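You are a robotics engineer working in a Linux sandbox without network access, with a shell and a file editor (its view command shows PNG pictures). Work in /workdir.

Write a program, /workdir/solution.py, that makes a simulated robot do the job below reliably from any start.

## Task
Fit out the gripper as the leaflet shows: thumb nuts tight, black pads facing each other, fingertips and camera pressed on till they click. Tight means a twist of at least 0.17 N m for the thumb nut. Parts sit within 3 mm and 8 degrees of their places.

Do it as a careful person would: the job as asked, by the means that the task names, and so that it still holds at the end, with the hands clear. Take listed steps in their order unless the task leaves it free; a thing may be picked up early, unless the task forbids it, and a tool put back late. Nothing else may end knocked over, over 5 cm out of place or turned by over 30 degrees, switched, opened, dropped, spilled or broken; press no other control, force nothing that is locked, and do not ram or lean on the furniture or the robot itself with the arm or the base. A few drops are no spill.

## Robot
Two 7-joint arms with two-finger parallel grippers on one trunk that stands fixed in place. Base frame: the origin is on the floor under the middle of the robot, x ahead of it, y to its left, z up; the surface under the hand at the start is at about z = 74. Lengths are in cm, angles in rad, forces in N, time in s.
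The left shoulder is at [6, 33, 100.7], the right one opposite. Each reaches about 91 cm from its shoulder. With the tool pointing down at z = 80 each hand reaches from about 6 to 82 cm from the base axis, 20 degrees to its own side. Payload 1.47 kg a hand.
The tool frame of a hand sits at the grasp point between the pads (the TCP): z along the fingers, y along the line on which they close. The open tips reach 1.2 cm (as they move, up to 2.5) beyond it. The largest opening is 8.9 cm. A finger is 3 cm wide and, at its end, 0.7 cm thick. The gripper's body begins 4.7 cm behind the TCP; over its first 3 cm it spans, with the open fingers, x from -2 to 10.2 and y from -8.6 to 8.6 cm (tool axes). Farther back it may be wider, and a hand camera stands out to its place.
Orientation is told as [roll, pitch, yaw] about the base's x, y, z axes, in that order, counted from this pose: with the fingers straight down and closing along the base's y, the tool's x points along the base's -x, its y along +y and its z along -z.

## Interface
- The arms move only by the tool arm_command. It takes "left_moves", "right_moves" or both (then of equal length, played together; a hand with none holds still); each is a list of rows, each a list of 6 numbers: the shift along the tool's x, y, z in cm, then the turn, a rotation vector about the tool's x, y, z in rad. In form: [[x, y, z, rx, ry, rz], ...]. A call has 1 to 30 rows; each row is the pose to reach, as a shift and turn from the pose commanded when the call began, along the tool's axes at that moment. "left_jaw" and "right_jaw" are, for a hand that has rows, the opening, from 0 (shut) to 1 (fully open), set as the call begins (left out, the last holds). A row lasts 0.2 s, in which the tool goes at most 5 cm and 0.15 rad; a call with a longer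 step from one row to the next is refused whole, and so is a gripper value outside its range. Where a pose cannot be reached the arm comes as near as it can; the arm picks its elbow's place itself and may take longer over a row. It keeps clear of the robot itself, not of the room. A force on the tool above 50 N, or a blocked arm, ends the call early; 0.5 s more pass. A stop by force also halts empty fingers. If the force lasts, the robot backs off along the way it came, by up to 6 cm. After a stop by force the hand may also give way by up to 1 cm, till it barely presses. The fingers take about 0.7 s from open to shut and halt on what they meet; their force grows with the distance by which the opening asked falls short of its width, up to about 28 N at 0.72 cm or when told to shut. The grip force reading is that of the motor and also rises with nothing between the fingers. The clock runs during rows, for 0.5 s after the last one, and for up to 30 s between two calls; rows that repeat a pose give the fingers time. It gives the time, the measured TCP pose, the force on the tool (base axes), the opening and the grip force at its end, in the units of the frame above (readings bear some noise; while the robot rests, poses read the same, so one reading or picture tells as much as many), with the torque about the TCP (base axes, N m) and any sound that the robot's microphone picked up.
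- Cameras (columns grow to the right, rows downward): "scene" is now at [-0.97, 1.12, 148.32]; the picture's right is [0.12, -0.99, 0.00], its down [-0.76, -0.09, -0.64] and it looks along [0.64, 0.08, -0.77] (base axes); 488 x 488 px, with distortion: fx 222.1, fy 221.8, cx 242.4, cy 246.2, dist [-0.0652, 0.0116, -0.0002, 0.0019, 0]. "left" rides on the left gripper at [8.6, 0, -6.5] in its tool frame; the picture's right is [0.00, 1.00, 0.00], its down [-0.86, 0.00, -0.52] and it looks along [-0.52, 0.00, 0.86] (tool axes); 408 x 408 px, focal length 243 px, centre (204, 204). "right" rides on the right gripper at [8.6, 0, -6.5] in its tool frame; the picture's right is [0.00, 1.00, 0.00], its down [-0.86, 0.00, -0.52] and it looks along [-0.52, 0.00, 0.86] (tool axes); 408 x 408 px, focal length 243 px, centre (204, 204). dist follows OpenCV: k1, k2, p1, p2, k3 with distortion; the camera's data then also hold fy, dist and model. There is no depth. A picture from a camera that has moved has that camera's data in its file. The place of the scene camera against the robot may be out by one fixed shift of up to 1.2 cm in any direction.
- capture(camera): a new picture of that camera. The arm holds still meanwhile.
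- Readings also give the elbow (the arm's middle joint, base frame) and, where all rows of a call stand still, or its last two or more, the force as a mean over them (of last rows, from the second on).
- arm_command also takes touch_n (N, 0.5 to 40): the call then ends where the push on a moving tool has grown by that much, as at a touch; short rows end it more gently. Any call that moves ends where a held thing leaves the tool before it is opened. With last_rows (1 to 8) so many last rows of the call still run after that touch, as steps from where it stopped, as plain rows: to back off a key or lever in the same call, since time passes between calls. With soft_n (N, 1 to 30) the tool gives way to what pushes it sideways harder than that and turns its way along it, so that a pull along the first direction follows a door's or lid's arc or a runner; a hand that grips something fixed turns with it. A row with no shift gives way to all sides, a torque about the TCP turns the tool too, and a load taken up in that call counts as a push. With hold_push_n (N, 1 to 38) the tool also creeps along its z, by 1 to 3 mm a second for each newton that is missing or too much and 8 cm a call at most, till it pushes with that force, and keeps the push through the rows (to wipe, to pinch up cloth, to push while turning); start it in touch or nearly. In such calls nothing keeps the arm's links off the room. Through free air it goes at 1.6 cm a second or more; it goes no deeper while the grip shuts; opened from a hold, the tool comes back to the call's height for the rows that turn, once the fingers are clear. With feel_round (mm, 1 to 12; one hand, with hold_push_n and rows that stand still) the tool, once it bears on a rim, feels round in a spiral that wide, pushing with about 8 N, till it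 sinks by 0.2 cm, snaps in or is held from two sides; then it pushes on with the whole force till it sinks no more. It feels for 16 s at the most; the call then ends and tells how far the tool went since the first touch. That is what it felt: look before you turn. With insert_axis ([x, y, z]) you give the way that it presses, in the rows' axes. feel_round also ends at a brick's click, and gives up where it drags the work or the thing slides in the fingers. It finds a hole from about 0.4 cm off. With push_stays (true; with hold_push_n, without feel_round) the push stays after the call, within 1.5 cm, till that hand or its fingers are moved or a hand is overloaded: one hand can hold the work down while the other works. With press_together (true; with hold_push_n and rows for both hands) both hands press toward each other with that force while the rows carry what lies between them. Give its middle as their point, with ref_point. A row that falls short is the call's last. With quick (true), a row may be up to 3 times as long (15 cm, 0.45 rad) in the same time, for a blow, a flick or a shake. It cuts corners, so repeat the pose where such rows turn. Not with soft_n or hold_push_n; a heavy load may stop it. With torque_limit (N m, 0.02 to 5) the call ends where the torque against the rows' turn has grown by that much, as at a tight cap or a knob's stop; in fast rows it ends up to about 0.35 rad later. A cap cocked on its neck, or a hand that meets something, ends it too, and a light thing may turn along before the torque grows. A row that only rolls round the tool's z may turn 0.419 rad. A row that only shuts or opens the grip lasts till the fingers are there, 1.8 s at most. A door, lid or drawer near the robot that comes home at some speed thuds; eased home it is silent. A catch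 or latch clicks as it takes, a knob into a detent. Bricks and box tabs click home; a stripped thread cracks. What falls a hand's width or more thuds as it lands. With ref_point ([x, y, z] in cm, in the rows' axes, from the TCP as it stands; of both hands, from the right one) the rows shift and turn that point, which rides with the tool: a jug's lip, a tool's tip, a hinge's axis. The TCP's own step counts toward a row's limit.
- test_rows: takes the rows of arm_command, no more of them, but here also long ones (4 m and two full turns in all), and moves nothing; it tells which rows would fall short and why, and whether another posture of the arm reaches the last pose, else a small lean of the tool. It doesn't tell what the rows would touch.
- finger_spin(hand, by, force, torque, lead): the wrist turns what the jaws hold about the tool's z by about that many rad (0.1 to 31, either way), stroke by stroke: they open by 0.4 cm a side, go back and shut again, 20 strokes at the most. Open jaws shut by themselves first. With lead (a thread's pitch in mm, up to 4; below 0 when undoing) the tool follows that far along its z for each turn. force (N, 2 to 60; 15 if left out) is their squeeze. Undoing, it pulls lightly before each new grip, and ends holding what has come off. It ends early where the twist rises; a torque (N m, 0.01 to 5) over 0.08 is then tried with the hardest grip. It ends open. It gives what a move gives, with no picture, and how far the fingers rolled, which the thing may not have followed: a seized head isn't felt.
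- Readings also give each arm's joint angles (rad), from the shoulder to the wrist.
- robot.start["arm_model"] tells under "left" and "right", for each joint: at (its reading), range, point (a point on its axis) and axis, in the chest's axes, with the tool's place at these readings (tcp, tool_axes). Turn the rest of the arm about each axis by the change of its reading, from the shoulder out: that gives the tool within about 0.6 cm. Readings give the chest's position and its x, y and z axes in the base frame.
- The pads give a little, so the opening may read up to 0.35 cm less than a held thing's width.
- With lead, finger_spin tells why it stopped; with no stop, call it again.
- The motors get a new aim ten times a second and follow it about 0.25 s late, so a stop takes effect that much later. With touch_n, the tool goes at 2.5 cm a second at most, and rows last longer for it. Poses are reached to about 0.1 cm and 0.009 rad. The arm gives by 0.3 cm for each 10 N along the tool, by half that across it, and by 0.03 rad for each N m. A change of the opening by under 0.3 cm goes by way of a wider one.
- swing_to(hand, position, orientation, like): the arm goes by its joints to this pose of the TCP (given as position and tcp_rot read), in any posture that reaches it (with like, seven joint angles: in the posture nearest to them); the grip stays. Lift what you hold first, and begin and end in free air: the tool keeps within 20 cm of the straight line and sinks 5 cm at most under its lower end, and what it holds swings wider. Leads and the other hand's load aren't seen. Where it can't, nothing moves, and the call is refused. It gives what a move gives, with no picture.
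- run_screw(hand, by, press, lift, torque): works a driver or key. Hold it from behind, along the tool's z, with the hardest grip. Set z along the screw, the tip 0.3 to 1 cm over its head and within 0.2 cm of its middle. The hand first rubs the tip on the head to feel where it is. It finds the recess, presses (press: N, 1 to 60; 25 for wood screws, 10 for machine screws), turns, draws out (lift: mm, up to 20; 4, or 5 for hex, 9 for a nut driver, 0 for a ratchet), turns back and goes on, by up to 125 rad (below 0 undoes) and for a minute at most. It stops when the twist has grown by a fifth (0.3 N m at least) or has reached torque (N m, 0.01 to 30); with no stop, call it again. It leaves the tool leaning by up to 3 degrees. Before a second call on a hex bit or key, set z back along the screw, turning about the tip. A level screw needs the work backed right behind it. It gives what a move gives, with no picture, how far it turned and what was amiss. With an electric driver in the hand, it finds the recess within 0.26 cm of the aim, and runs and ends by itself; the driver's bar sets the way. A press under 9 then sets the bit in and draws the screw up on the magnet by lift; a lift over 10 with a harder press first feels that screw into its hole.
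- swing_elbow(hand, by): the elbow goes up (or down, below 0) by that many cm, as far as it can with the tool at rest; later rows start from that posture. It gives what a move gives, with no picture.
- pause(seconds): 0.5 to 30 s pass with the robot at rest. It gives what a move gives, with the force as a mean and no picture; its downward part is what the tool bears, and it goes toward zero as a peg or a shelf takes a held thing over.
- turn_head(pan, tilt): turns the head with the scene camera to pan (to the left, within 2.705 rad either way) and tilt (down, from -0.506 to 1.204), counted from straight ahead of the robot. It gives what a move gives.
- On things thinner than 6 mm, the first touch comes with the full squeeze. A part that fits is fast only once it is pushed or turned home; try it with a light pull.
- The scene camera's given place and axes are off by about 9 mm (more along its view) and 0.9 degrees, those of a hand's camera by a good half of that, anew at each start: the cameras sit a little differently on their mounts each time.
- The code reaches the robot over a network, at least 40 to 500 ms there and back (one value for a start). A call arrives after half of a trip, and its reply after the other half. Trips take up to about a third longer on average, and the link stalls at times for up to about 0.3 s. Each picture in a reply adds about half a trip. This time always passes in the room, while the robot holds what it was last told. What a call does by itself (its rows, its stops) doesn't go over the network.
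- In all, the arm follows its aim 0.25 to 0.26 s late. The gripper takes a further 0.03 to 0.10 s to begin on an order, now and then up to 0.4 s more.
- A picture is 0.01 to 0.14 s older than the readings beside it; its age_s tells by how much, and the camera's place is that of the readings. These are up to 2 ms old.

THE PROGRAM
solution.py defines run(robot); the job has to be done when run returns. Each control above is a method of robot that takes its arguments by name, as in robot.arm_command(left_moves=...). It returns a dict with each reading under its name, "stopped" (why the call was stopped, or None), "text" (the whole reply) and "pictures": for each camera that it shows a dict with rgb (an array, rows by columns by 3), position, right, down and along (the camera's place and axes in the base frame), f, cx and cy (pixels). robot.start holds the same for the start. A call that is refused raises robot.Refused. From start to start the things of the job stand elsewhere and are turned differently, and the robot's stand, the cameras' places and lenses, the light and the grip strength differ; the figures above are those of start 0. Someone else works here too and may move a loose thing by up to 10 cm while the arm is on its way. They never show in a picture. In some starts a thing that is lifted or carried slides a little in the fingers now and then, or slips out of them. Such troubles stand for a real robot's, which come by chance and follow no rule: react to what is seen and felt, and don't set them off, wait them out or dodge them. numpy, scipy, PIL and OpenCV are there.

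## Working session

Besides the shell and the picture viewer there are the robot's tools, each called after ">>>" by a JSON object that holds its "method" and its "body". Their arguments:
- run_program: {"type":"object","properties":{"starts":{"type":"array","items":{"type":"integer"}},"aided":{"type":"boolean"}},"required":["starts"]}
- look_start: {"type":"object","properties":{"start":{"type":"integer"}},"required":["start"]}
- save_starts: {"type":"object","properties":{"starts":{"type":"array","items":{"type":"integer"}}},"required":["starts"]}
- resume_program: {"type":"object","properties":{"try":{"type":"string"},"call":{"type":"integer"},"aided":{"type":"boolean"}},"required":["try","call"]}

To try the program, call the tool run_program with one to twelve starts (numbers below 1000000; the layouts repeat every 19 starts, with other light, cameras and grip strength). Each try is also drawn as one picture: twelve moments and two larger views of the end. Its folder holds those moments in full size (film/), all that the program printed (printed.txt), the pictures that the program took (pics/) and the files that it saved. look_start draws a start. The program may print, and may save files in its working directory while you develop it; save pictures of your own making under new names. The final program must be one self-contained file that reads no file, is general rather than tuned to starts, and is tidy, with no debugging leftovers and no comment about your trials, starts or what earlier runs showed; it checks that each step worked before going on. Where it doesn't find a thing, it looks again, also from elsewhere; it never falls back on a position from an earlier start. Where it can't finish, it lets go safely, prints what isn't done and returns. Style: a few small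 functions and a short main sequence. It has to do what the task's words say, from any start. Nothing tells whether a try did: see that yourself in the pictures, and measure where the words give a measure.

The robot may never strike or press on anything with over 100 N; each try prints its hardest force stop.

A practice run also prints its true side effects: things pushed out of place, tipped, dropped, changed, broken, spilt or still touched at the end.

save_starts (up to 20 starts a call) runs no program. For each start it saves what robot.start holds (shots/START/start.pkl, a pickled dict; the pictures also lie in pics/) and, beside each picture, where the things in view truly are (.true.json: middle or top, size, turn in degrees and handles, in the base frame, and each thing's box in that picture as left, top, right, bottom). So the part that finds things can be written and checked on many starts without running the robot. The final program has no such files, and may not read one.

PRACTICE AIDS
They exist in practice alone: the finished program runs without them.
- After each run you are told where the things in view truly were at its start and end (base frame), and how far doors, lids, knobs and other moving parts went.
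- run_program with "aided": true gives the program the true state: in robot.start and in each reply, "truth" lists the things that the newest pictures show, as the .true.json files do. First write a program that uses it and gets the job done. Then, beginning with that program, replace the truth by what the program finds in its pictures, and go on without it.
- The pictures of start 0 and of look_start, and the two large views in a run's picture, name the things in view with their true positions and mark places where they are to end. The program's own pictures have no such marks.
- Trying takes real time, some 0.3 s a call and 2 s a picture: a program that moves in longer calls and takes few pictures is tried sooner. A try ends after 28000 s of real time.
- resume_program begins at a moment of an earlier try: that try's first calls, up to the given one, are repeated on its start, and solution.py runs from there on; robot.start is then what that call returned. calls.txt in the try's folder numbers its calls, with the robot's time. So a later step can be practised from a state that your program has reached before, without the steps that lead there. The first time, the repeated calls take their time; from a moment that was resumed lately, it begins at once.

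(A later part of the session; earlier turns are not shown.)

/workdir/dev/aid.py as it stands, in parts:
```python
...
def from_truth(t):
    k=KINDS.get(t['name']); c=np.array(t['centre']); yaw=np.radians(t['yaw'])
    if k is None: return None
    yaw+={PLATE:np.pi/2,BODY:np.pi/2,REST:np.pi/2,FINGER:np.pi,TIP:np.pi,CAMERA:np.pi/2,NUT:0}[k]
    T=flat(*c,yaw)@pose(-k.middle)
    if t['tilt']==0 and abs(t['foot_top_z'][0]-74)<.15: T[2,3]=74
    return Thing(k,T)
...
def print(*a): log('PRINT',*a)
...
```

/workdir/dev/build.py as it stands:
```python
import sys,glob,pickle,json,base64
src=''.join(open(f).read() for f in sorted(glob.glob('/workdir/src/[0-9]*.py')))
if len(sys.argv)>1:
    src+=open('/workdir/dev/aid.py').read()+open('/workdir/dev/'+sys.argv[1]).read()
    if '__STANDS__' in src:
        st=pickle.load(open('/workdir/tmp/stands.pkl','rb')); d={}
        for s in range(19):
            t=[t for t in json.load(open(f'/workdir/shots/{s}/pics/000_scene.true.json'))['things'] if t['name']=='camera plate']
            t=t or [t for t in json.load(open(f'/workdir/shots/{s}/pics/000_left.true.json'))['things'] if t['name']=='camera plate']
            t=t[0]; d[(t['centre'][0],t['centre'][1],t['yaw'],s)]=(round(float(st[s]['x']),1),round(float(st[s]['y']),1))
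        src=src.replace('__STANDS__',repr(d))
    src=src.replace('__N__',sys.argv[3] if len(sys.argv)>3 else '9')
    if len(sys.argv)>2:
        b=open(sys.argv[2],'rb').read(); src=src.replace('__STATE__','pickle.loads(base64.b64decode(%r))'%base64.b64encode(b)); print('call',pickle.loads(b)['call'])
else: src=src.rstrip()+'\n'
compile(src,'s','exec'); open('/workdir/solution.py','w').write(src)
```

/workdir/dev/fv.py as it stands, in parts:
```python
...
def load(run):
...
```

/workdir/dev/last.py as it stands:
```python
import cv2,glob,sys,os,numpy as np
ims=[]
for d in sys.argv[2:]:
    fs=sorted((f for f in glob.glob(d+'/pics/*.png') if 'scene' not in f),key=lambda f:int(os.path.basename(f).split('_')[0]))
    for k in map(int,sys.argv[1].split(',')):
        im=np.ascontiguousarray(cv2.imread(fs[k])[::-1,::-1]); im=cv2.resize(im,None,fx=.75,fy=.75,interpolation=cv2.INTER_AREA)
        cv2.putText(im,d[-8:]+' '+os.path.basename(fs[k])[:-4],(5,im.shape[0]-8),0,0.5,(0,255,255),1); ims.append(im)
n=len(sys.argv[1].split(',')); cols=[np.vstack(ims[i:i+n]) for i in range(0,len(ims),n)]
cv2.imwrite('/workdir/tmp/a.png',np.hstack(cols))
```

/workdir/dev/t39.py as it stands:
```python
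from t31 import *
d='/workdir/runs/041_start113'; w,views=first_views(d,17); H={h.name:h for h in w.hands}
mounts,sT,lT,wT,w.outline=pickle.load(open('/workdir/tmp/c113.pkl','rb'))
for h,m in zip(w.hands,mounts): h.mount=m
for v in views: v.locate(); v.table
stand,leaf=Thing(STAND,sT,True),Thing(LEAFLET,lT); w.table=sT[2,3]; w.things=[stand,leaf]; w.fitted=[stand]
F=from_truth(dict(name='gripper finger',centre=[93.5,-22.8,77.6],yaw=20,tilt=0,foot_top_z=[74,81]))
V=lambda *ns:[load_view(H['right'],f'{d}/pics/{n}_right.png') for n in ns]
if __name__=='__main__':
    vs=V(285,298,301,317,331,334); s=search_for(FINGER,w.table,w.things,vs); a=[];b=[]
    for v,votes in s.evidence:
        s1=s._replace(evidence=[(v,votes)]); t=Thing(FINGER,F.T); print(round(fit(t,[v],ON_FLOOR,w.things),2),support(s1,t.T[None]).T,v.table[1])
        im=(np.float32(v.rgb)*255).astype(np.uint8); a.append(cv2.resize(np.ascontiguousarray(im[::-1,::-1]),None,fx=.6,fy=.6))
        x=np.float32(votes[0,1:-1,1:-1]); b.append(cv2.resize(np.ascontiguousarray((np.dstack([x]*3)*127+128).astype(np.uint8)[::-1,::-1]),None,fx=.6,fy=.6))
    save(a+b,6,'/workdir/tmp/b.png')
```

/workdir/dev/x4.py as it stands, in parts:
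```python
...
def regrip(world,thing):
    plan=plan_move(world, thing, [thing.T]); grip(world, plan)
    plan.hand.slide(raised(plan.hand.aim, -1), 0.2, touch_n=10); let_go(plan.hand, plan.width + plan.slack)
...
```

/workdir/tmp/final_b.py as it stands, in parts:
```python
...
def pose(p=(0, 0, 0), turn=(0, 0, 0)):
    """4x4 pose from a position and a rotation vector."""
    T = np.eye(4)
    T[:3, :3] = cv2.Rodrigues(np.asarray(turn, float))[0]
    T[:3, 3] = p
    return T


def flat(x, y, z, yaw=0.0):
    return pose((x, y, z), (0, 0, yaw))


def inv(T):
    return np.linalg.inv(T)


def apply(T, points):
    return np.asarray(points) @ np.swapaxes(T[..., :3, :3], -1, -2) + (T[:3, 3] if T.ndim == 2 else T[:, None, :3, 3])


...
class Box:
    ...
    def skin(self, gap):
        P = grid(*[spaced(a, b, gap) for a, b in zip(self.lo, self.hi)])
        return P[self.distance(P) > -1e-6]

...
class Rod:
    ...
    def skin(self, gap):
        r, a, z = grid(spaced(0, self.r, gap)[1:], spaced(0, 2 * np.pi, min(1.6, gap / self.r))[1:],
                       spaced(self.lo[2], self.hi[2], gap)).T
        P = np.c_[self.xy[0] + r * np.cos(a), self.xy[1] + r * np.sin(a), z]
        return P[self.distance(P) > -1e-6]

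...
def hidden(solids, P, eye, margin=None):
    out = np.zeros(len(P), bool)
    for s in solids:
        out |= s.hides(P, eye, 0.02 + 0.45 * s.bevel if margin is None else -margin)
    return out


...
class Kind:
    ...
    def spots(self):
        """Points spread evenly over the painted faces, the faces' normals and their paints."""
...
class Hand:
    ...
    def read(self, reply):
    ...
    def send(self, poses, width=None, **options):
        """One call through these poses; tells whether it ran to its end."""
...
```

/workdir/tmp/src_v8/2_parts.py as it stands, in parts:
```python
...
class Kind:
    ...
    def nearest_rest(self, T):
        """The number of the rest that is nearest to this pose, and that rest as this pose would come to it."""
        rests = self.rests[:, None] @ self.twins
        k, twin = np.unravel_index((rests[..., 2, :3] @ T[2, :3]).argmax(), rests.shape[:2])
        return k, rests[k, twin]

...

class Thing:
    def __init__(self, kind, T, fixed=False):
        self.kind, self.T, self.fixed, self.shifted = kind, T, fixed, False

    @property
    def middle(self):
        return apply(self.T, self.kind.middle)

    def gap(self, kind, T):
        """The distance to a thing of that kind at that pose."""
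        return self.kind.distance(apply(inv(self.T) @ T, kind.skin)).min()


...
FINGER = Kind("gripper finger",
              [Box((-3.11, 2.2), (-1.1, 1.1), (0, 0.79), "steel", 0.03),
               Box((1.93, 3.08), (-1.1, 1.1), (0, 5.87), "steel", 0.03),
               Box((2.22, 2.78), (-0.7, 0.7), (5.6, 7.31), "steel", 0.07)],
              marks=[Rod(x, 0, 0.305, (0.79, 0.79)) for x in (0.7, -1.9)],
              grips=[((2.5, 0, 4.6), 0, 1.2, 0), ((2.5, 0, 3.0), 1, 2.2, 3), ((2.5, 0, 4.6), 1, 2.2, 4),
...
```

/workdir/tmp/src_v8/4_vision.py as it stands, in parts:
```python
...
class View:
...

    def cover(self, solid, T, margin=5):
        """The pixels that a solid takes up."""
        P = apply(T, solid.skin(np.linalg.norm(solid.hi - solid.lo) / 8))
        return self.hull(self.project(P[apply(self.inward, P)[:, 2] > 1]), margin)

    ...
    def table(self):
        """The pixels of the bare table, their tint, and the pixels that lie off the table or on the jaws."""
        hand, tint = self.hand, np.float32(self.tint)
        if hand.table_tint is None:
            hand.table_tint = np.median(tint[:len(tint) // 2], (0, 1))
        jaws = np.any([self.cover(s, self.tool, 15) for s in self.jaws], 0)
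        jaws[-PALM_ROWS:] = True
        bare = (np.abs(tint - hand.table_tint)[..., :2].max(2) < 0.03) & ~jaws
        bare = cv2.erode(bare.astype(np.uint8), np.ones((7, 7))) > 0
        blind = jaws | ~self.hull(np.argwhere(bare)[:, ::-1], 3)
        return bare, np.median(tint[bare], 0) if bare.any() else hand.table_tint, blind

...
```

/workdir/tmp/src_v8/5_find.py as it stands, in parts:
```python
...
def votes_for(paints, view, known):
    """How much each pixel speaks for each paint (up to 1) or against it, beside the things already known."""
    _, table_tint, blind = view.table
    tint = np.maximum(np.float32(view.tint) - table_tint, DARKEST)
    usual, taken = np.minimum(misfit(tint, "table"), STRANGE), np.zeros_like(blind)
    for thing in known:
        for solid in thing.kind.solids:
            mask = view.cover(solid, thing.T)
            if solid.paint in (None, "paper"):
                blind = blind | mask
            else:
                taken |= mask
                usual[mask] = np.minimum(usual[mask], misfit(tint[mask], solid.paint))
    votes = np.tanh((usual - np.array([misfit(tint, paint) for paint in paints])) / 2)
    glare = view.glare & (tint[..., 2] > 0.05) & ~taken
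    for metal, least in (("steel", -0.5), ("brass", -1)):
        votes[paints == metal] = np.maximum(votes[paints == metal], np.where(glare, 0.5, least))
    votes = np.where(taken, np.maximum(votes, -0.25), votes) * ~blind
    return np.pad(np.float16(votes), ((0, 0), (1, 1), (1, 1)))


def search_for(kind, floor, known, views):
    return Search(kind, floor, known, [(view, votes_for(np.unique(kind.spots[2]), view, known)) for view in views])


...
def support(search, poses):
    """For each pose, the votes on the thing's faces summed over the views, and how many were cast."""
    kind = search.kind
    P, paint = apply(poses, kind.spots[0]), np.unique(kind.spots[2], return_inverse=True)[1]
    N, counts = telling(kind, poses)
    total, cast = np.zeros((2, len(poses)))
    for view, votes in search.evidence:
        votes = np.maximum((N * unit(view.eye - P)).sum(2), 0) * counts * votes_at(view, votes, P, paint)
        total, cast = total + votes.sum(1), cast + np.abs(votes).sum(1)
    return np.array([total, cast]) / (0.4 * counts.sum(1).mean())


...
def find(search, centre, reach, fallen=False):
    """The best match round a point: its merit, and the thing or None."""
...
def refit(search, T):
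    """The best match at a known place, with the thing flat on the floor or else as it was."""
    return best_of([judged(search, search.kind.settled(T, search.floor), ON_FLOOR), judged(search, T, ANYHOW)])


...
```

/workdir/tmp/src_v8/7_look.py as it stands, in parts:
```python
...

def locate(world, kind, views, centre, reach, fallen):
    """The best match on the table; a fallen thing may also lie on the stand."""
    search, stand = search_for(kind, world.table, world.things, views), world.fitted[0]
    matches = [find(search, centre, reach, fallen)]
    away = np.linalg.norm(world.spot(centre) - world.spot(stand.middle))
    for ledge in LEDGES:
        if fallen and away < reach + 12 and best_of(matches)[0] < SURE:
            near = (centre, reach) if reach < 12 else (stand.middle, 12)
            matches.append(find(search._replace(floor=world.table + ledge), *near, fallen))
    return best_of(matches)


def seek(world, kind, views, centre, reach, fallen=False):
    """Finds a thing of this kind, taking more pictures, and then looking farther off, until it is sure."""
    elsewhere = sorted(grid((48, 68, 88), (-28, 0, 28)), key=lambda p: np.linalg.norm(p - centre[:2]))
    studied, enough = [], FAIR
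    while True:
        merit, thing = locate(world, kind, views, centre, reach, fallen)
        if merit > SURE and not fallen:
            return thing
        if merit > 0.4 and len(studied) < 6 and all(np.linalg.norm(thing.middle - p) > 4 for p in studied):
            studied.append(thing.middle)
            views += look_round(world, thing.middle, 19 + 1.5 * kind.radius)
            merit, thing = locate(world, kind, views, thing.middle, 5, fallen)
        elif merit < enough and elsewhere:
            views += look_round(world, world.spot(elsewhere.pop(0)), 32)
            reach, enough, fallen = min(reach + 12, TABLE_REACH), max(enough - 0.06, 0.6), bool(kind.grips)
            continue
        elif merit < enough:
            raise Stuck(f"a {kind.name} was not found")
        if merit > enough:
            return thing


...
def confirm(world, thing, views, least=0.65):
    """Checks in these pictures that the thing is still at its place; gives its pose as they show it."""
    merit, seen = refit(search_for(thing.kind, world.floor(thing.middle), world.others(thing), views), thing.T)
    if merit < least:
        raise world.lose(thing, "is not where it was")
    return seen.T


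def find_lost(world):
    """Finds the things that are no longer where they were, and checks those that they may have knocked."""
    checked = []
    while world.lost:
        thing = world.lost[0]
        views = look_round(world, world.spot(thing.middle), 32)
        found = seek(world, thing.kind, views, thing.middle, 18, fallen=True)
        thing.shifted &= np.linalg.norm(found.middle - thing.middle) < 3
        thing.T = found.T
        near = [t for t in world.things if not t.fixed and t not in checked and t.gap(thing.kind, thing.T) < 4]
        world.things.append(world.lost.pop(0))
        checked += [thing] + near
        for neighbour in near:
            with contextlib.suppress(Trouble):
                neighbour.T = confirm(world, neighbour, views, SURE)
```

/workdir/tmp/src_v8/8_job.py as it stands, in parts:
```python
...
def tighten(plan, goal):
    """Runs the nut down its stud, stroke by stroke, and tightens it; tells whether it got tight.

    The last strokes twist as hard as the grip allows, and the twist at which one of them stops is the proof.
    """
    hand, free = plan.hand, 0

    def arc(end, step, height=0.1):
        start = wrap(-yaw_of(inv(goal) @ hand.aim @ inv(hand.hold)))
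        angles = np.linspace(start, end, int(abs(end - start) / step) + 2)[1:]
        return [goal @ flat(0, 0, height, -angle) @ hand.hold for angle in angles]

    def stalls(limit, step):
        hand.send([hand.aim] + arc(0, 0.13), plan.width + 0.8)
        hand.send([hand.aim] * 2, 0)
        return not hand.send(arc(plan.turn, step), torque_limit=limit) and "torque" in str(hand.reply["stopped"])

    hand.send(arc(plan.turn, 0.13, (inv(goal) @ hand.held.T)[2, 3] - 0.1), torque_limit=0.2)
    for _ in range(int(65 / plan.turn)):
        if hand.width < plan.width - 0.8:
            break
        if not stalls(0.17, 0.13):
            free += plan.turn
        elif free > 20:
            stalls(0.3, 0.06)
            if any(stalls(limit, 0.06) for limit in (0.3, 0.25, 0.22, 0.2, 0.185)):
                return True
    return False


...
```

View /workdir/tmp/b.png

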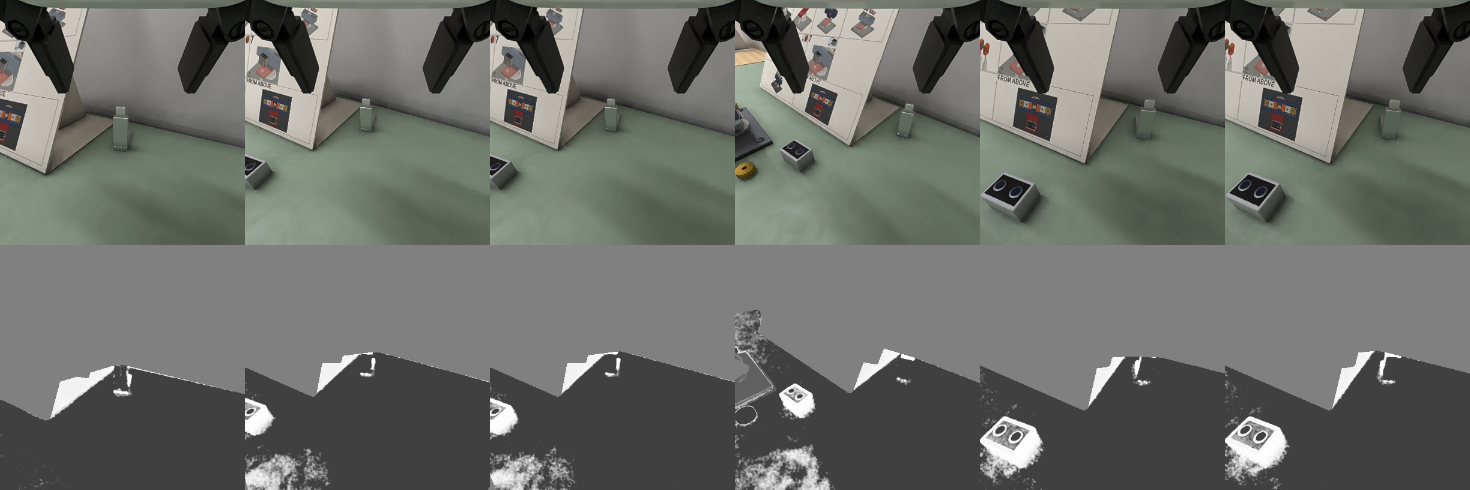

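```bash
cd /workdir; python3 - <<'EOF'
def edit(p,*pairs):
    s=open(p).read()
    for a,b in pairs:
        assert s.count(a)==1,(p,a,s.count(a)); s=s.replace(a,b)
    open(p,'w').write(s)
edit('src/2_parts.py',('''class Thing:
    def __init__(self, kind, T, fixed=False):
        self.kind, self.T, self.fixed, self.shifted = kind, T, fixed, False
''','''class Thing:
    """A thing at its pose. fixed: fitted; shifted: set down by a hand; faint: hard to make out where it lies."""

    def __init__(self, kind, T, fixed=False):
        self.kind, self.T, self.fixed, self.shifted, self.faint = kind, T, fixed, False, False
'''))
edit('src/4_vision.py',('''    def cover(self, solid, T, margin=5):
        """The pixels that a solid takes up."""
        P = apply(T, solid.skin(np.linalg.norm(solid.hi - solid.lo) / 8))
''','''    def cover(self, solids, T, margin=5):
        """The pixels that the hull round these solids takes up."""
        P = apply(T, np.vstack([s.skin(np.linalg.norm(s.hi - s.lo) / 8) for s in solids]))
'''),('self.cover(s, self.tool, 15)','self.cover([s], self.tool, 15)'))
edit('src/5_find.py',('view.cover(solid, thing.T)','view.cover(thing.kind.solids if solid.paint == "paper" else [solid], thing.T)'))
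edit('src/7_look.py',
('''def locate(world, kind, views, centre, reach, fallen):
    """The best match on the table; a fallen thing may also lie on the stand."""
    search, stand = search_for(kind, world.table, world.things, views), world.fitted[0]
    matches = [find(search, centre, reach, fallen)]
''','''def locate(world, kind, views, centre, reach, fallen, last):
    """The best match on the table or at the last known pose; a fallen thing may also lie on the stand."""
    search, stand = search_for(kind, world.table, world.things, views), world.fitted[0]
    matches = [find(search, centre, reach, fallen)] + ([] if last is None else [refit(search, last)])
'''),
('def seek(world, kind, views, centre, reach, fallen=False):','def seek(world, kind, views, centre, reach, fallen=False, last=None):'),
('locate(world, kind, views, centre, reach, fallen)\n        if merit','locate(world, kind, views, centre, reach, fallen, last)\n        if merit'),
('thing.middle, 5, fallen)','thing.middle, 5, fallen, last)'),
('    if merit < least:\n','    if merit < least - 0.25 * thing.faint:\n'),
('''thing.middle, 18, fallen=True)
        thing.shifted &= np.linalg.norm(found.middle - thing.middle) < 3
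''','''thing.middle, 18, fallen=True, last=thing.T)
        moved = np.linalg.norm(found.middle - thing.middle)
        thing.shifted, thing.faint = thing.shifted and moved < 3, moved < 0.4
'''))
edit('src/8_job.py',
('''    def stalls(limit, step):
        hand.send([hand.aim] + arc(0, 0.13), plan.width + 0.8)
        hand.send([hand.aim] * 2, 0)
''','''    def regrip():
        for _ in range(5):
            hand.send([hand.aim] + arc(0, 0.13), plan.width + 0.8)
            hand.send([hand.aim] * 2, 0)
            if hand.width > plan.width - 0.8:
                return True
        return False

    def stalls(limit, step):
'''),
('''        if hand.width < plan.width - 0.8:
            break
''','''        if not regrip():
            break
'''),
('''        elif free > 20:
            stalls(0.3, 0.06)
            if any(stalls(limit, 0.06) for''','''        elif free > 20 and regrip():
            stalls(0.3, 0.06)
            if any(regrip() and stalls(limit, 0.06) for'''))
EOF
awk 'length>120' src/*.py; cd dev; cat > t40.py <<'EOF'
from t39 import *
cam=from_truth(dict(name='wrist camera',centre=[73.3,-14.7,75.4],yaw=-80,tilt=0,foot_top_z=[74,77])); w.things.append(cam)
for ns in eval(sys.argv[1]):
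    vs=V(*ns); t0=time.time(); s=search_for(FINGER,w.table,w.things,vs); m0,t0_=find(s,F.middle,18,True)
    m,t=locate(w,FINGER,vs,F.middle,18,True,F.T); print(ns,'find',round(m0,2),t0_ and t0_.middle,'| refit',round(refit(s,F.T)[0],2),'| locate',round(m,2),t.middle,t.kind.nearest_rest(t.T)[0],t.T[:3,0],f'{time.time()-t0:.0f}s',flush=True)
EOF
(timeout 150 python3 t40.py "[(292,298,301)]" & timeout 150 python3 t40.py "[(292,298,301,308,314,317)]"; wait)
```

```text
(292, 298, 301) find 0.79 [ 93.072 -20.588  75.175] | refit 0.91 | locate 0.91 [ 93.595 -22.828  77.783] 0 [-0.937 -0.348 -0.   ] 14s
(292, 298, 301, 308, 314, 317) find 0.51 [ 93.14  -16.898  77.716] | refit 0.82 | locate 0.82 [ 93.606 -22.807  77.776] 0 [-0.938 -0.348 -0.   ] 22s
```

```bash
cd /workdir; python3 - <<'EOF'
p='src/5_find.py'; s=open(p).read()
a='''    """For each pose, the votes on the thing's faces summed over the views, and how many were cast."""
'''
b='''    """For each pose, the votes on the thing's faces summed over the views, and how many were cast.

    For a single pose, the spots that the thing itself hides are left out.
    """
'''
assert a in s; s=s.replace(a,b)
a='''        total, cast = total + votes.sum(1)'''
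b='''        if len(poses) == 1:
            votes *= ~hidden(kind.solids, kind.spots[0] + 0.12 * kind.spots[1], apply(inv(poses[0]), view.eye))
        total, cast = total + votes.sum(1)'''
assert a in s; s=s.replace(a,b); open(p,'w').write(s)
EOF
cd dev; cat > t41.py <<'EOF'
# colour term of logged matches, with and without the thing's own shadow; and the same for poses shifted by 1.5 cm
from fv import *
import collections
R=collections.defaultdict(list)
for run in sys.argv[1:]:
    F,V,view,get=load(run)
    for k,f in enumerate(F):
        if f['tag'] in('refit','find') and 0<len(f['views'])<4:
            t,vs,o=get(k); s=search_for(t.kind,74,o,vs); row=[]
            for T in (t.T,flat(1.1,1.1,0)@t.T):
                for n in (2,1):
                    a,b=support(s,np.array([T]*n))[:,0]; row.append(.7*a/(b+.5))
            R[t.kind.name].append(row)
for n,r in R.items():
    r=np.array(r); print(n,len(r),'old/new/shifted old/new',r.mean(0).round(2),'change min/max',(r[:,1]-r[:,0]).min().round(2),(r[:,1]-r[:,0]).max().round(2))
EOF
(timeout 150 python3 t40.py "[(292,298,301),(292,298,301,308,314,317)]" & timeout 150 python3 t41.py 034_start90 034_start93 034_start94; wait); timeout 60 python3 - <<'EOF'
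from t39 import *
print([round(refit(search_for(FINGER,w.table,w.things,V(n)),F.T)[0],2) for n in (285,298,317,331,334)])
EOF
```

```text
fingertip 55 old/new/shifted old/new [ 0.3   0.31 -0.14 -0.14] change min/max -0.0 0.03
camera plate 9 old/new/shifted old/new [0.53 0.53 0.26 0.26] change min/max -0.0 0.0
gripper body 17 old/new/shifted old/new [ 0.38  0.38 -0.02 -0.01] change min/max -0.0 0.0
gripper finger 22 old/new/shifted old/new [0.56 0.56 0.21 0.2 ] change min/max -0.03 0.01
thumb nut 18 old/new/shifted old/new [ 0.45  0.45 -0.23 -0.23] change min/max 0.0 0.0
wrist camera 26 old/new/shifted old/new [0.44 0.44 0.07 0.07] change min/max 0.0 0.0
(292, 298, 301) find 0.79 [ 93.072 -20.588  75.175] | refit 1.27 | locate 1.27 [ 93.595 -22.828  77.783] 0 [-0.937 -0.348 -0.   ] 13s
(292, 298, 301, 308, 314, 317) find 0.5 [ 94.145 -17.184  77.121] | refit 1.29 | locate 1.29 [ 93.606 -22.807  77.776] 0 [-0.938 -0.348 -0.   ] 20s
[np.float64(0.85), np.float64(0.97), np.float64(0.91), np.float64(0.76), np.float64(0.77)]
```

```bash
cd /workdir; python3 dev/build.py; cp solution.py tmp/final_c.py; rm -rf tmp/src_v9; cp -r src tmp/src_v9; awk 'length>120' solution.py; sed -n '/^def tighten/,/^def sits_at/p' solution.py
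```

```text
def tighten(plan, goal):
    """Runs the nut down its stud, stroke by stroke, and tightens it; tells whether it got tight.

    The last strokes twist as hard as the grip allows, and the twist at which one of them stops is the proof.
    """
    hand, free = plan.hand, 0

    def arc(end, step, height=0.1):
        start = wrap(-yaw_of(inv(goal) @ hand.aim @ inv(hand.hold)))
        angles = np.linspace(start, end, int(abs(end - start) / step) + 2)[1:]
        return [goal @ flat(0, 0, height, -angle) @ hand.hold for angle in angles]

    def regrip():
        for _ in range(5):
            hand.send([hand.aim] + arc(0, 0.13), plan.width + 0.8)
            hand.send([hand.aim] * 2, 0)
            if hand.width > plan.width - 0.8:
                return True
        return False

    def stalls(limit, step):
        return not hand.send(arc(plan.turn, step), torque_limit=limit) and "torque" in str(hand.reply["stopped"])

    hand.send(arc(plan.turn, 0.13, (inv(goal) @ hand.held.T)[2, 3] - 0.1), torque_limit=0.2)
    for _ in range(int(65 / plan.turn)):
        if not regrip():
            break
        if not stalls(0.17, 0.13):
            free += plan.turn
        elif free > 20 and regrip():
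            stalls(0.3, 0.06)
            if any(regrip() and stalls(limit, 0.06) for limit in (0.3, 0.25, 0.22, 0.2, 0.185)):
                return True
    return False


def sits_at(world, hand, thing, goal):
```

>>> {"method": "run_program", "body": {"starts": [131,132,115]}}

```text
start 131: the program ran to its end; ended at 1346 s after 774 calls; force stops 0; side effects: none; picture: runs/043_start131/film.png
truly, at the start (base frame, cm): camera plate middle [48.2, 31.6, 75.7], turned 40.0 degrees; gripper body middle [72.0, 33.0, 78.1], turned -90.0 degrees; gripper finger middle [49.8, -5.0, 77.6], turned 20.0 degrees; gripper finger middle [71.8, -1.0, 77.6], turned -109.0 degrees; thumb nut middle [66.4, -12.7, 74.7], turned 156.0 degrees; fingertip middle [62.9, 0.0, 75.4], turned 44.0 degrees; thumb nut middle [48.5, 9.9, 74.7], turned 54.0 degrees; fingertip middle [80.1, -17.8, 75.4], turned 104.0 degrees; wrist camera middle [59.4, -18.8, 75.4], turned 28.0 degrees; plate rest middle [48.0, 24.0, 74.7], turned -66.0 degrees
truly, at the end (base frame, cm): camera plate middle [63.8, 11.5, 78.8], turned -89.0 degrees; gripper body middle [66.8, 11.5, 82.8], turned 89.0 degrees; gripper finger middle [66.8, 15.9, 89.0], turned 89.0 degrees; gripper finger middle [66.8, 7.1, 89.0], turned -90.0 degrees; thumb nut middle [66.7, 5.2, 86.9], turned -160.0 degrees; fingertip middle [66.8, 13.3, 92.6], turned 90.0 degrees; thumb nut middle [66.9, 17.8, 86.9], turned 14.0 degrees; fingertip middle [66.8, 9.7, 92.6], turned -91.0 degrees; wrist camera middle [60.2, 11.4, 80.1], turned -90.0 degrees; plate rest middle [48.0, 23.9, 74.7], turned -66.0 degrees
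Trying again: the fingertip does not go on
Trying again: the fingertip sits badly in the fingers

start 132: the program ran to its end; ended at 1627 s after 866 calls; force stops 0; side effects: none; picture: runs/043_start132/film.png
truly, at the start (base frame, cm): camera plate middle [52.0, 4.4, 75.3], turned -97.0 degrees; gripper body middle [65.2, 32.9, 78.1], turned -4.0 degrees; gripper finger middle [93.5, -22.8, 77.6], turned 20.0 degrees; gripper finger middle [60.1, -23.1, 77.6], turned 127.0 degrees; thumb nut middle [69.3, 13.3, 74.7], turned 101.0 degrees; fingertip middle [44.0, 14.8, 75.4], turned -84.0 degrees; thumb nut middle [66.5, -11.4, 74.7], turned 128.0 degrees; fingertip middle [50.2, -5.8, 75.4], turned 66.0 degrees; wrist camera middle [73.3, -14.7, 75.4], turned -80.0 degrees; plate rest middle [58.8, 18.5, 74.7], turned -90.0 degrees
truly, at the end (base frame, cm): camera plate middle [63.8, 1.4, 78.8], turned -89.0 degrees; gripper body middle [66.8, 1.5, 82.8], turned -91.0 degrees; gripper finger middle [66.7, -2.9, 89.0], turned -90.0 degrees; gripper finger middle [66.8, 5.9, 89.0], turned 88.0 degrees; thumb nut middle [66.9, 7.8, 86.9], turned 29.0 degrees; fingertip middle [66.7, -0.3, 92.6], turned -90.0 degrees; thumb nut middle [66.7, -4.8, 86.9], turned 166.0 degrees; fingertip middle [66.7, 3.3, 92.6], turned 89.0 degrees; wrist camera middle [60.2, 1.3, 80.1], turned 91.0 degrees; plate rest middle [58.8, 18.5, 74.7], turned -90.0 degrees
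Trying again: the thumb nut is not where it was
Trying again: the fingertip sits badly in the fingers
Trying again: the fingertip sits badly in the fingers

start 115: the program ran to its end; ended at 1363 s after 746 calls; force stops 0; side effects: none; picture: runs/043_start115/film.png
truly, at the start (base frame, cm): camera plate middle [55.1, 22.1, 75.6], turned -98.0 degrees; gripper body middle [75.1, 35.4, 78.1], turned -91.0 degrees; gripper finger middle [66.7, -6.0, 77.6], turned -165.0 degrees; gripper finger middle [76.4, 22.3, 77.6], turned -91.0 degrees; thumb nut middle [71.3, -17.2, 74.7], turned -11.0 degrees; fingertip middle [56.5, -18.6, 75.4], turned 162.0 degrees; thumb nut middle [56.3, 0.2, 74.7], turned -100.0 degrees; fingertip middle [57.0, -8.6, 75.4], turned -10.0 degrees; wrist camera middle [50.4, -14.8, 75.4], turned 176.0 degrees; plate rest middle [54.0, 30.4, 74.7], turned -117.0 degrees
truly, at the end (base frame, cm): camera plate middle [63.8, 11.5, 78.8], turned -90.0 degrees; gripper body middle [66.8, 11.5, 82.8], turned 89.0 degrees; gripper finger middle [66.9, 15.9, 89.0], turned 87.0 degrees; gripper finger middle [66.7, 7.1, 89.0], turned -91.0 degrees; thumb nut middle [66.7, 5.2, 86.9], turned 51.0 degrees; fingertip middle [66.7, 9.7, 92.6], turned -91.0 degrees; thumb nut middle [66.9, 17.8, 86.9], turned -78.0 degrees; fingertip middle [66.8, 13.3, 92.6], turned 91.0 degrees; wrist camera middle [60.2, 11.4, 80.1], turned -90.0 degrees; plate rest middle [54.0, 30.7, 74.7], turned -115.0 degrees
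Trying again: the camera plate did not come between the fingers
Trying again: the camera plate could not be gripped where it lay
Trying again: the camera plate did not come between the fingers
```

```bash
cd /workdir; cmp solution.py tmp/final_c.py && echo unchanged; ls -l --time-style=full-iso runs/043_*/film.png | awk '{print $7,$9}'; pgrep -af "python3 t[0-9]" || echo "no stray jobs"
```

```text
unchanged
00:00:00.000000000 runs/043_start115/film.png
00:00:00.000000000 runs/043_start131/film.png
00:00:00.000000000 runs/043_start132/film.png
no stray jobs
```

>>> {"method": "run_program", "body": {"starts": [117,118,119,120,121,122,123]}}

```text
start 117: the program ran to its end; ended at 1874 s after 961 calls; force stops 0; side effects: none; picture: runs/044_start117/film.png
truly, at the start (base frame, cm): camera plate middle [48.8, 0.0, 74.8], turned 40.0 degrees; gripper body middle [72.2, 28.2, 78.1], turned 46.0 degrees; gripper finger middle [51.4, -28.1, 77.6], turned -34.0 degrees; gripper finger middle [62.9, -21.7, 77.6], turned -169.0 degrees; thumb nut middle [57.7, -7.9, 74.7], turned -8.0 degrees; fingertip middle [64.4, -14.0, 75.4], turned -25.0 degrees; thumb nut middle [78.0, 12.4, 74.7], turned -21.0 degrees; fingertip middle [77.3, 6.5, 75.4], turned 165.0 degrees; wrist camera middle [67.5, -6.0, 75.4], turned 160.0 degrees; plate rest middle [58.8, 23.5, 74.7], turned -90.0 degrees
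truly, at the end (base frame, cm): camera plate middle [63.8, 6.5, 78.8], turned -90.0 degrees; gripper body middle [66.8, 6.5, 82.8], turned -90.0 degrees; gripper finger middle [66.8, 2.1, 89.0], turned -90.0 degrees; gripper finger middle [66.8, 11.0, 89.0], turned 89.0 degrees; thumb nut middle [66.9, 12.8, 86.9], turned 131.0 degrees; fingertip middle [66.8, 4.7, 92.6], turned -90.0 degrees; thumb nut middle [66.8, 0.2, 86.9], turned -86.0 degrees; fingertip middle [66.8, 8.4, 92.6], turned 90.0 degrees; wrist camera middle [60.2, 6.5, 80.1], turned 91.0 degrees; plate rest middle [58.8, 23.5, 74.7], turned -90.0 degrees
Trying again: the fingertip is not where it was
Trying again: the thumb nut slipped out of the fingers
Trying again: the fingertip sits badly in the fingers
Trying again: the fingertip is not where it was
Trying again: the fingertip sits badly in the fingers

start 118: the program ran to its end; ended at 1291 s after 678 calls; force stops 0; side effects: none; picture: runs/044_start118/film.png
truly, at the start (base frame, cm): camera plate middle [60.5, 28.8, 76.2], turned -170.0 degrees; gripper body middle [50.7, 8.5, 78.1], turned -160.0 degrees; gripper finger middle [73.1, -21.9, 77.6], turned -70.0 degrees; gripper finger middle [75.3, 12.2, 77.6], turned -180.0 degrees; thumb nut middle [73.2, 20.5, 74.7], turned 30.0 degrees; fingertip middle [45.4, -18.4, 75.4], turned 86.0 degrees; thumb nut middle [53.8, -5.2, 74.7], turned -14.0 degrees; fingertip middle [73.4, -6.3, 75.4], turned -132.0 degrees; wrist camera middle [61.5, -4.2, 75.4], turned 17.0 degrees; plate rest middle [61.2, 27.6, 74.7], turned -65.0 degrees
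truly, at the end (base frame, cm): camera plate middle [63.8, 11.5, 78.8], turned -89.0 degrees; gripper body middle [66.8, 11.5, 82.8], turned 89.0 degrees; gripper finger middle [66.7, 7.0, 89.0], turned -90.0 degrees; gripper finger middle [66.8, 15.9, 89.0], turned 89.0 degrees; thumb nut middle [66.9, 17.8, 86.9], turned -61.0 degrees; fingertip middle [66.8, 13.3, 92.6], turned 90.0 degrees; thumb nut middle [66.7, 5.2, 86.9], turned -39.0 degrees; fingertip middle [66.7, 9.6, 92.6], turned -88.0 degrees; wrist camera middle [60.2, 11.4, 80.1], turned 91.0 degrees; plate rest middle [61.2, 27.6, 74.7], turned -65.0 degrees

start 119: the program ran to its end; ended at 1397 s after 673 calls; force stops 0; side effects: none; picture: runs/044_start119/film.png
truly, at the start (base frame, cm): camera plate middle [46.7, 20.2, 74.8], turned 77.0 degrees; gripper body middle [70.9, 32.9, 78.1], turned 58.0 degrees; gripper finger middle [65.9, -2.8, 77.6], turned -135.0 degrees; gripper finger middle [58.6, -15.2, 77.6], turned 40.0 degrees; thumb nut middle [72.4, 21.6, 74.7], turned -113.0 degrees; fingertip middle [58.2, -4.3, 75.4], turned 52.0 degrees; thumb nut middle [46.5, -27.9, 74.7], turned -90.0 degrees; fingertip middle [49.0, -1.8, 75.4], turned -17.0 degrees; wrist camera middle [74.1, 5.8, 75.4], turned -114.0 degrees; plate rest middle [58.8, 28.5, 74.7], turned -90.0 degrees
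truly, at the end (base frame, cm): camera plate middle [63.8, 11.4, 78.8], turned -89.0 degrees; gripper body middle [66.8, 11.5, 82.8], turned -90.0 degrees; gripper finger middle [66.8, 7.1, 89.0], turned -89.0 degrees; gripper finger middle [66.8, 15.9, 89.0], turned 91.0 degrees; thumb nut middle [66.8, 17.8, 86.9], turned -101.0 degrees; fingertip middle [66.8, 13.3, 92.6], turned 91.0 degrees; thumb nut middle [66.8, 5.2, 86.9], turned -36.0 degrees; fingertip middle [66.8, 9.7, 92.6], turned -90.0 degrees; wrist camera middle [60.2, 11.3, 80.1], turned 91.0 degrees; plate rest middle [58.8, 28.5, 74.7], turned -90.0 degrees

start 120: the program ran to its end; ended at 1347 s after 652 calls; force stops 0; side effects: none; picture: runs/044_start120/film.png
truly, at the start (base frame, cm): camera plate middle [47.0, 24.1, 75.7], turned 15.0 degrees; gripper body middle [72.7, 23.1, 78.1], turned -113.0 degrees; gripper finger middle [49.4, 3.9, 77.6], turned -83.0 degrees; gripper finger middle [53.9, -11.3, 77.6], turned 23.0 degrees; thumb nut middle [76.2, -2.5, 74.7], turned -179.0 degrees; fingertip middle [74.4, -29.0, 75.4], turned -39.0 degrees; thumb nut middle [66.6, -15.8, 74.7], turned -67.0 degrees; fingertip middle [65.5, -8.1, 75.4], turned -170.0 degrees; wrist camera middle [39.4, -1.7, 75.4], turned 47.0 degrees; plate rest middle [49.3, 15.5, 74.7], turned -106.0 degrees
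truly, at the end (base frame, cm): camera plate middle [63.8, 6.4, 78.8], turned -90.0 degrees; gripper body middle [66.8, 6.5, 82.8], turned 90.0 degrees; gripper finger middle [66.8, 2.1, 89.0], turned -89.0 degrees; gripper finger middle [66.7, 10.9, 89.0], turned 90.0 degrees; thumb nut middle [66.8, 0.2, 86.9], turned 165.0 degrees; fingertip middle [74.4, -29.0, 75.4], turned -39.0 degrees; thumb nut middle [66.8, 12.8, 86.9], turned 101.0 degrees; fingertip middle [65.5, -8.1, 75.4], turned -170.0 degrees; wrist camera middle [39.4, -1.7, 75.4], turned 47.0 degrees; plate rest middle [49.3, 15.5, 74.7], turned -106.0 degrees
Trying again: the right hand was stopped on its way
Trying again: the thumb nut slipped out of the fingers
Trying again: the left arm was stopped
Trying again: the thumb nut slipped out of the fingers
Trying again: the thumb nut sits badly in the fingers
Trying again: the thumb nut could not be gripped where it lay
Trying again: the thumb nut is not where it was
Stopped: a thumb nut is not both down and tight. Not fitted: thumb nut, fingertip, fingertip, wrist camera

start 121: the program ran to its end; ended at 1695 s after 970 calls; force stops 0; side effects: none; picture: runs/044_start121/film.png
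truly, at the start (base frame, cm): camera plate middle [50.3, 20.2, 75.9], turned 178.0 degrees; gripper body middle [69.4, 25.4, 78.1], turned -87.0 degrees; gripper finger middle [59.6, -7.1, 77.6], turned 109.0 degrees; gripper finger middle [65.9, -1.5, 77.6], turned -116.0 degrees; thumb nut middle [42.6, -9.7, 74.7], turned -99.0 degrees; fingertip middle [75.3, 14.9, 75.4], turned -7.0 degrees; thumb nut middle [69.0, -31.8, 74.7], turned -3.0 degrees; fingertip middle [46.6, 9.5, 75.4], turned -177.0 degrees; wrist camera middle [70.1, -16.5, 75.4], turned 73.0 degrees; plate rest middle [50.2, 26.7, 74.7], turned -56.0 degrees
truly, at the end (base frame, cm): camera plate middle [63.8, 11.5, 78.8], turned -90.0 degrees; gripper body middle [66.8, 11.5, 82.8], turned -91.0 degrees; gripper finger middle [66.9, 15.9, 89.0], turned 88.0 degrees; gripper finger middle [66.7, 7.1, 89.0], turned -92.0 degrees; thumb nut middle [66.9, 17.8, 86.9], turned -111.0 degrees; fingertip middle [66.7, 9.8, 92.6], turned -91.0 degrees; thumb nut middle [66.7, 5.2, 86.9], turned 100.0 degrees; fingertip middle [66.8, 13.3, 92.6], turned 90.0 degrees; wrist camera middle [60.2, 11.5, 80.1], turned 90.0 degrees; plate rest middle [50.2, 26.7, 74.7], turned -56.0 degrees
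Trying again: the left hand was stopped on its way
Trying again: the camera plate slipped out of the fingers
Trying again: the gripper finger slipped out of the fingers
Trying again: the right hand was stopped on its way
Trying again: the gripper finger slipped out of the fingers
Trying again: the right hand was stopped on its way
Trying again: the thumb nut slipped out of the fingers

start 122: the program ran to its end; ended at 1452 s after 752 calls; force stops 0; side effects: none; picture: runs/044_start122/film.png
truly, at the start (base frame, cm): camera plate middle [54.0, 22.6, 75.8], turned -115.0 degrees; gripper body middle [76.6, 22.0, 78.1], turned 71.0 degrees; gripper finger middle [64.7, -16.8, 77.6], turned -49.0 degrees; gripper finger middle [68.3, -34.3, 77.6], turned -118.0 degrees; thumb nut middle [65.5, -8.7, 74.7], turned 41.0 degrees; fingertip middle [61.3, -42.0, 75.4], turned 106.0 degrees; thumb nut middle [57.4, 13.1, 74.7], turned -115.0 degrees; fingertip middle [57.8, -15.2, 75.4], turned -52.0 degrees; wrist camera middle [59.7, -4.4, 75.4], turned 51.0 degrees; plate rest middle [60.7, 21.7, 74.7], turned -78.0 degrees
truly, at the end (base frame, cm): camera plate middle [68.8, 1.4, 78.8], turned -89.0 degrees; gripper body middle [71.8, 1.5, 82.8], turned -90.0 degrees; gripper finger middle [71.8, 5.9, 89.0], turned 90.0 degrees; gripper finger middle [71.8, -3.0, 89.0], turned -91.0 degrees; thumb nut middle [71.8, -4.8, 86.9], turned 21.0 degrees; fingertip middle [71.8, 3.3, 92.6], turned 89.0 degrees; thumb nut middle [71.8, 7.8, 86.9], turned -150.0 degrees; fingertip middle [71.8, -0.3, 92.6], turned -90.0 degrees; wrist camera middle [65.2, 1.4, 80.1], turned 91.0 degrees; plate rest middle [60.8, 21.7, 74.7], turned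 -79.0 degrees
Trying again: the fingertip does not go on

start 123: the program ran to its end; ended at 1153 s after 601 calls; force stops 0; side effects: none; picture: runs/044_start123/film.png
truly, at the start (base frame, cm): camera plate middle [63.9, 22.2, 76.2], turned 148.0 degrees; gripper body middle [74.5, 18.3, 78.1], turned 96.0 degrees; gripper finger middle [60.0, -27.3, 77.6], turned -82.0 degrees; gripper finger middle [69.0, -10.7, 77.6], turned -34.0 degrees; thumb nut middle [54.9, 7.6, 74.7], turned 94.0 degrees; fingertip middle [51.0, -9.4, 75.4], turned -110.0 degrees; thumb nut middle [77.3, -17.9, 74.7], turned -28.0 degrees; fingertip middle [73.9, 4.4, 75.4], turned 122.0 degrees; wrist camera middle [46.1, -2.3, 75.4], turned 90.0 degrees; plate rest middle [62.0, 23.0, 74.7], turned -91.0 degrees
truly, at the end (base frame, cm): camera plate middle [63.8, 1.5, 78.8], turned -90.0 degrees; gripper body middle [66.8, 1.5, 82.8], turned 89.0 degrees; gripper finger middle [66.8, 5.8, 89.0], turned 89.0 degrees; gripper finger middle [66.8, -3.0, 89.0], turned -92.0 degrees; thumb nut middle [66.9, 7.8, 86.9], turned 2.0 degrees; fingertip middle [66.8, -0.3, 92.6], turned -93.0 degrees; thumb nut middle [66.7, -4.8, 86.9], turned 24.0 degrees; fingertip middle [66.8, 3.2, 92.6], turned 91.0 degrees; wrist camera middle [60.2, 1.5, 80.1], turned -90.0 degrees; plate rest middle [62.0, 23.0, 74.7], turned -91.0 degrees
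```

```bash
cd /workdir && cmp solution.py tmp/final_c.py && echo same && python3 -c "import ast;ast.parse(open('solution.py').read());print('ok')" && wc -l solution.py && grep -n "open(\|pickle\|truth\|imwrite" solution.py | head; ls -d runs/043_* runs/044_*; timeout 60 python3 dev/last.py -1 runs/043_* runs/044_* ; ls -la tmp/a.png
```

```text
same
ok
1753 solution.py
runs/043_start115
runs/043_start131
runs/043_start132
runs/044_start117
runs/044_start118
runs/044_start119
runs/044_start120
runs/044_start121
runs/044_start122
runs/044_start123
-rw-r--r-- 1 agent agent 1118670 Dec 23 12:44 tmp/a.png
```

View /workdir/tmp/a.png

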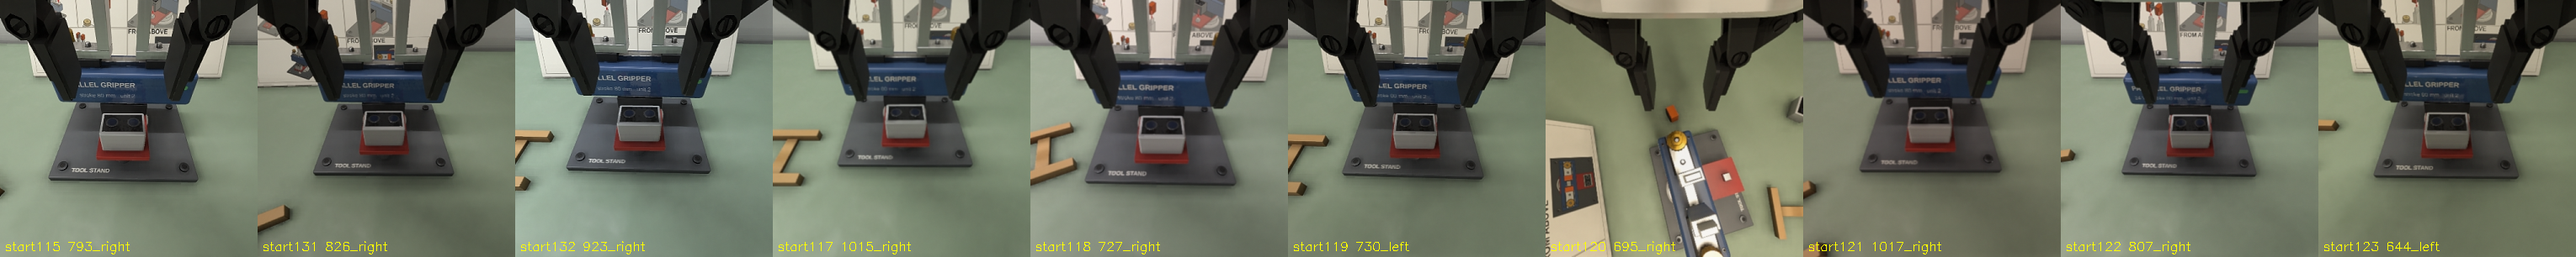

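```bash
cd /workdir && ls runs/044_start117 runs/044_start117/film | head -40; cat dev/tips.py | head -50; cat runs/044_start120/printed.txt | tail -20; for s in runs/043_* runs/044_*; do echo == $s; cat $s/printed.txt | tail -12; done
```

```text
runs/044_start117:
calls.txt
film
film.png
pics
printed.txt
solution.py

runs/044_start117/film:
00_0s.png
01_34s.png
02_99s.png
03_201s.png
04_292s.png
05_407s.png
06_620s.png
07_854s.png
08_1054s.png
09_1248s.png
10_1608s.png
11_1874s.png
# for each try: the last hand picture that shows both fitted tips, cropped round them
import cv2,glob,sys,os,json,numpy as np
STAND={116:(71.8,6.5),101:(66.8,6.5),102:(66.8,11.5),103:(71.8,1.5),104:(66.8,1.5),105:(66.8,1.5),106:(66.8,11.5),107:(66.8,6.5),108:(66.8,11.5),109:(71.8,6.5)}
ims=[]
for d in sys.argv[1:]:
    s=int(d.split('start')[1]); P=np.array([*STAND[s],91.5])
    fs=sorted((f for f in glob.glob(d+'/pics/*.png') if 'scene' not in f),key=lambda f:int(os.path.basename(f).split('_')[0]))
    for f in fs[::-1]:
        j=json.load(open(f[:-4]+'.json')); q=np.array([j[k] for k in('right','down','along')])@(P-j['position']); uv=q[:2]/q[2]*j['f']+204
        if 3<q[2]<22 and 130<uv[0]<280 and 40<uv[1]<330: break
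    im=cv2.getRectSubPix(cv2.imread(f),(200,200),tuple(map(float,uv))); im=cv2.resize(np.ascontiguousarray(im[::-1,::-1]),None,fx=1.5,fy=1.5,interpolation=cv2.INTER_CUBIC)
    cv2.putText(im,f'{s} '+os.path.basename(f)[:-4],(5,292),0,0.5,(0,255,255),1); ims.append(im)
cv2.imwrite('/workdir/tmp/a.png',np.vstack([np.hstack(ims[:5]),np.hstack(ims[5:])]))
Trying again: the right hand was stopped on its way
Trying again: the thumb nut slipped out of the fingers
Trying again: the left arm was stopped
Trying again: the thumb nut slipped out of the fingers
Trying again: the thumb nut sits badly in the fingers
Trying again: the thumb nut could not be gripped where it lay
Trying again: the thumb nut is not where it was
Stopped: a thumb nut is not both down and tight. Not fitted: thumb nut, fingertip, fingertip, wrist camera
== runs/043_start115
Trying again: the camera plate did not come between the fingers
Trying again: the camera plate could not be gripped where it lay
Trying again: the camera plate did not come between the fingers
== runs/043_start131
Trying again: the fingertip does not go on
Trying again: the fingertip sits badly in the fingers
== runs/043_start132
Trying again: the thumb nut is not where it was
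Trying again: the fingertip sits badly in the fingers
Trying again: the fingertip sits badly in the fingers
== runs/044_start117
Trying again: the fingertip is not where it was
Trying again: the thumb nut slipped out of the fingers
Trying again: the fingertip sits badly in the fingers
Trying again: the fingertip is not where it was
Trying again: the fingertip sits badly in the fingers
== runs/044_start118
== runs/044_start119
== runs/044_start120
Trying again: the right hand was stopped on its way
Trying again: the thumb nut slipped out of the fingers
Trying again: the left arm was stopped
Trying again: the thumb nut slipped out of the fingers
Trying again: the thumb nut sits badly in the fingers
Trying again: the thumb nut could not be gripped where it lay
Trying again: the thumb nut is not where it was
Stopped: a thumb nut is not both down and tight. Not fitted: thumb nut, fingertip, fingertip, wrist camera
== runs/044_start121
Trying again: the left hand was stopped on its way
Trying again: the camera plate slipped out of the fingers
Trying again: the gripper finger slipped out of the fingers
Trying again: the right hand was stopped on its way
Trying again: the gripper finger slipped out of the fingers
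Trying again: the right hand was stopped on its way
Trying again: the thumb nut slipped out of the fingers
== runs/044_start122
Trying again: the fingertip does not go on
== runs/044_start123
```

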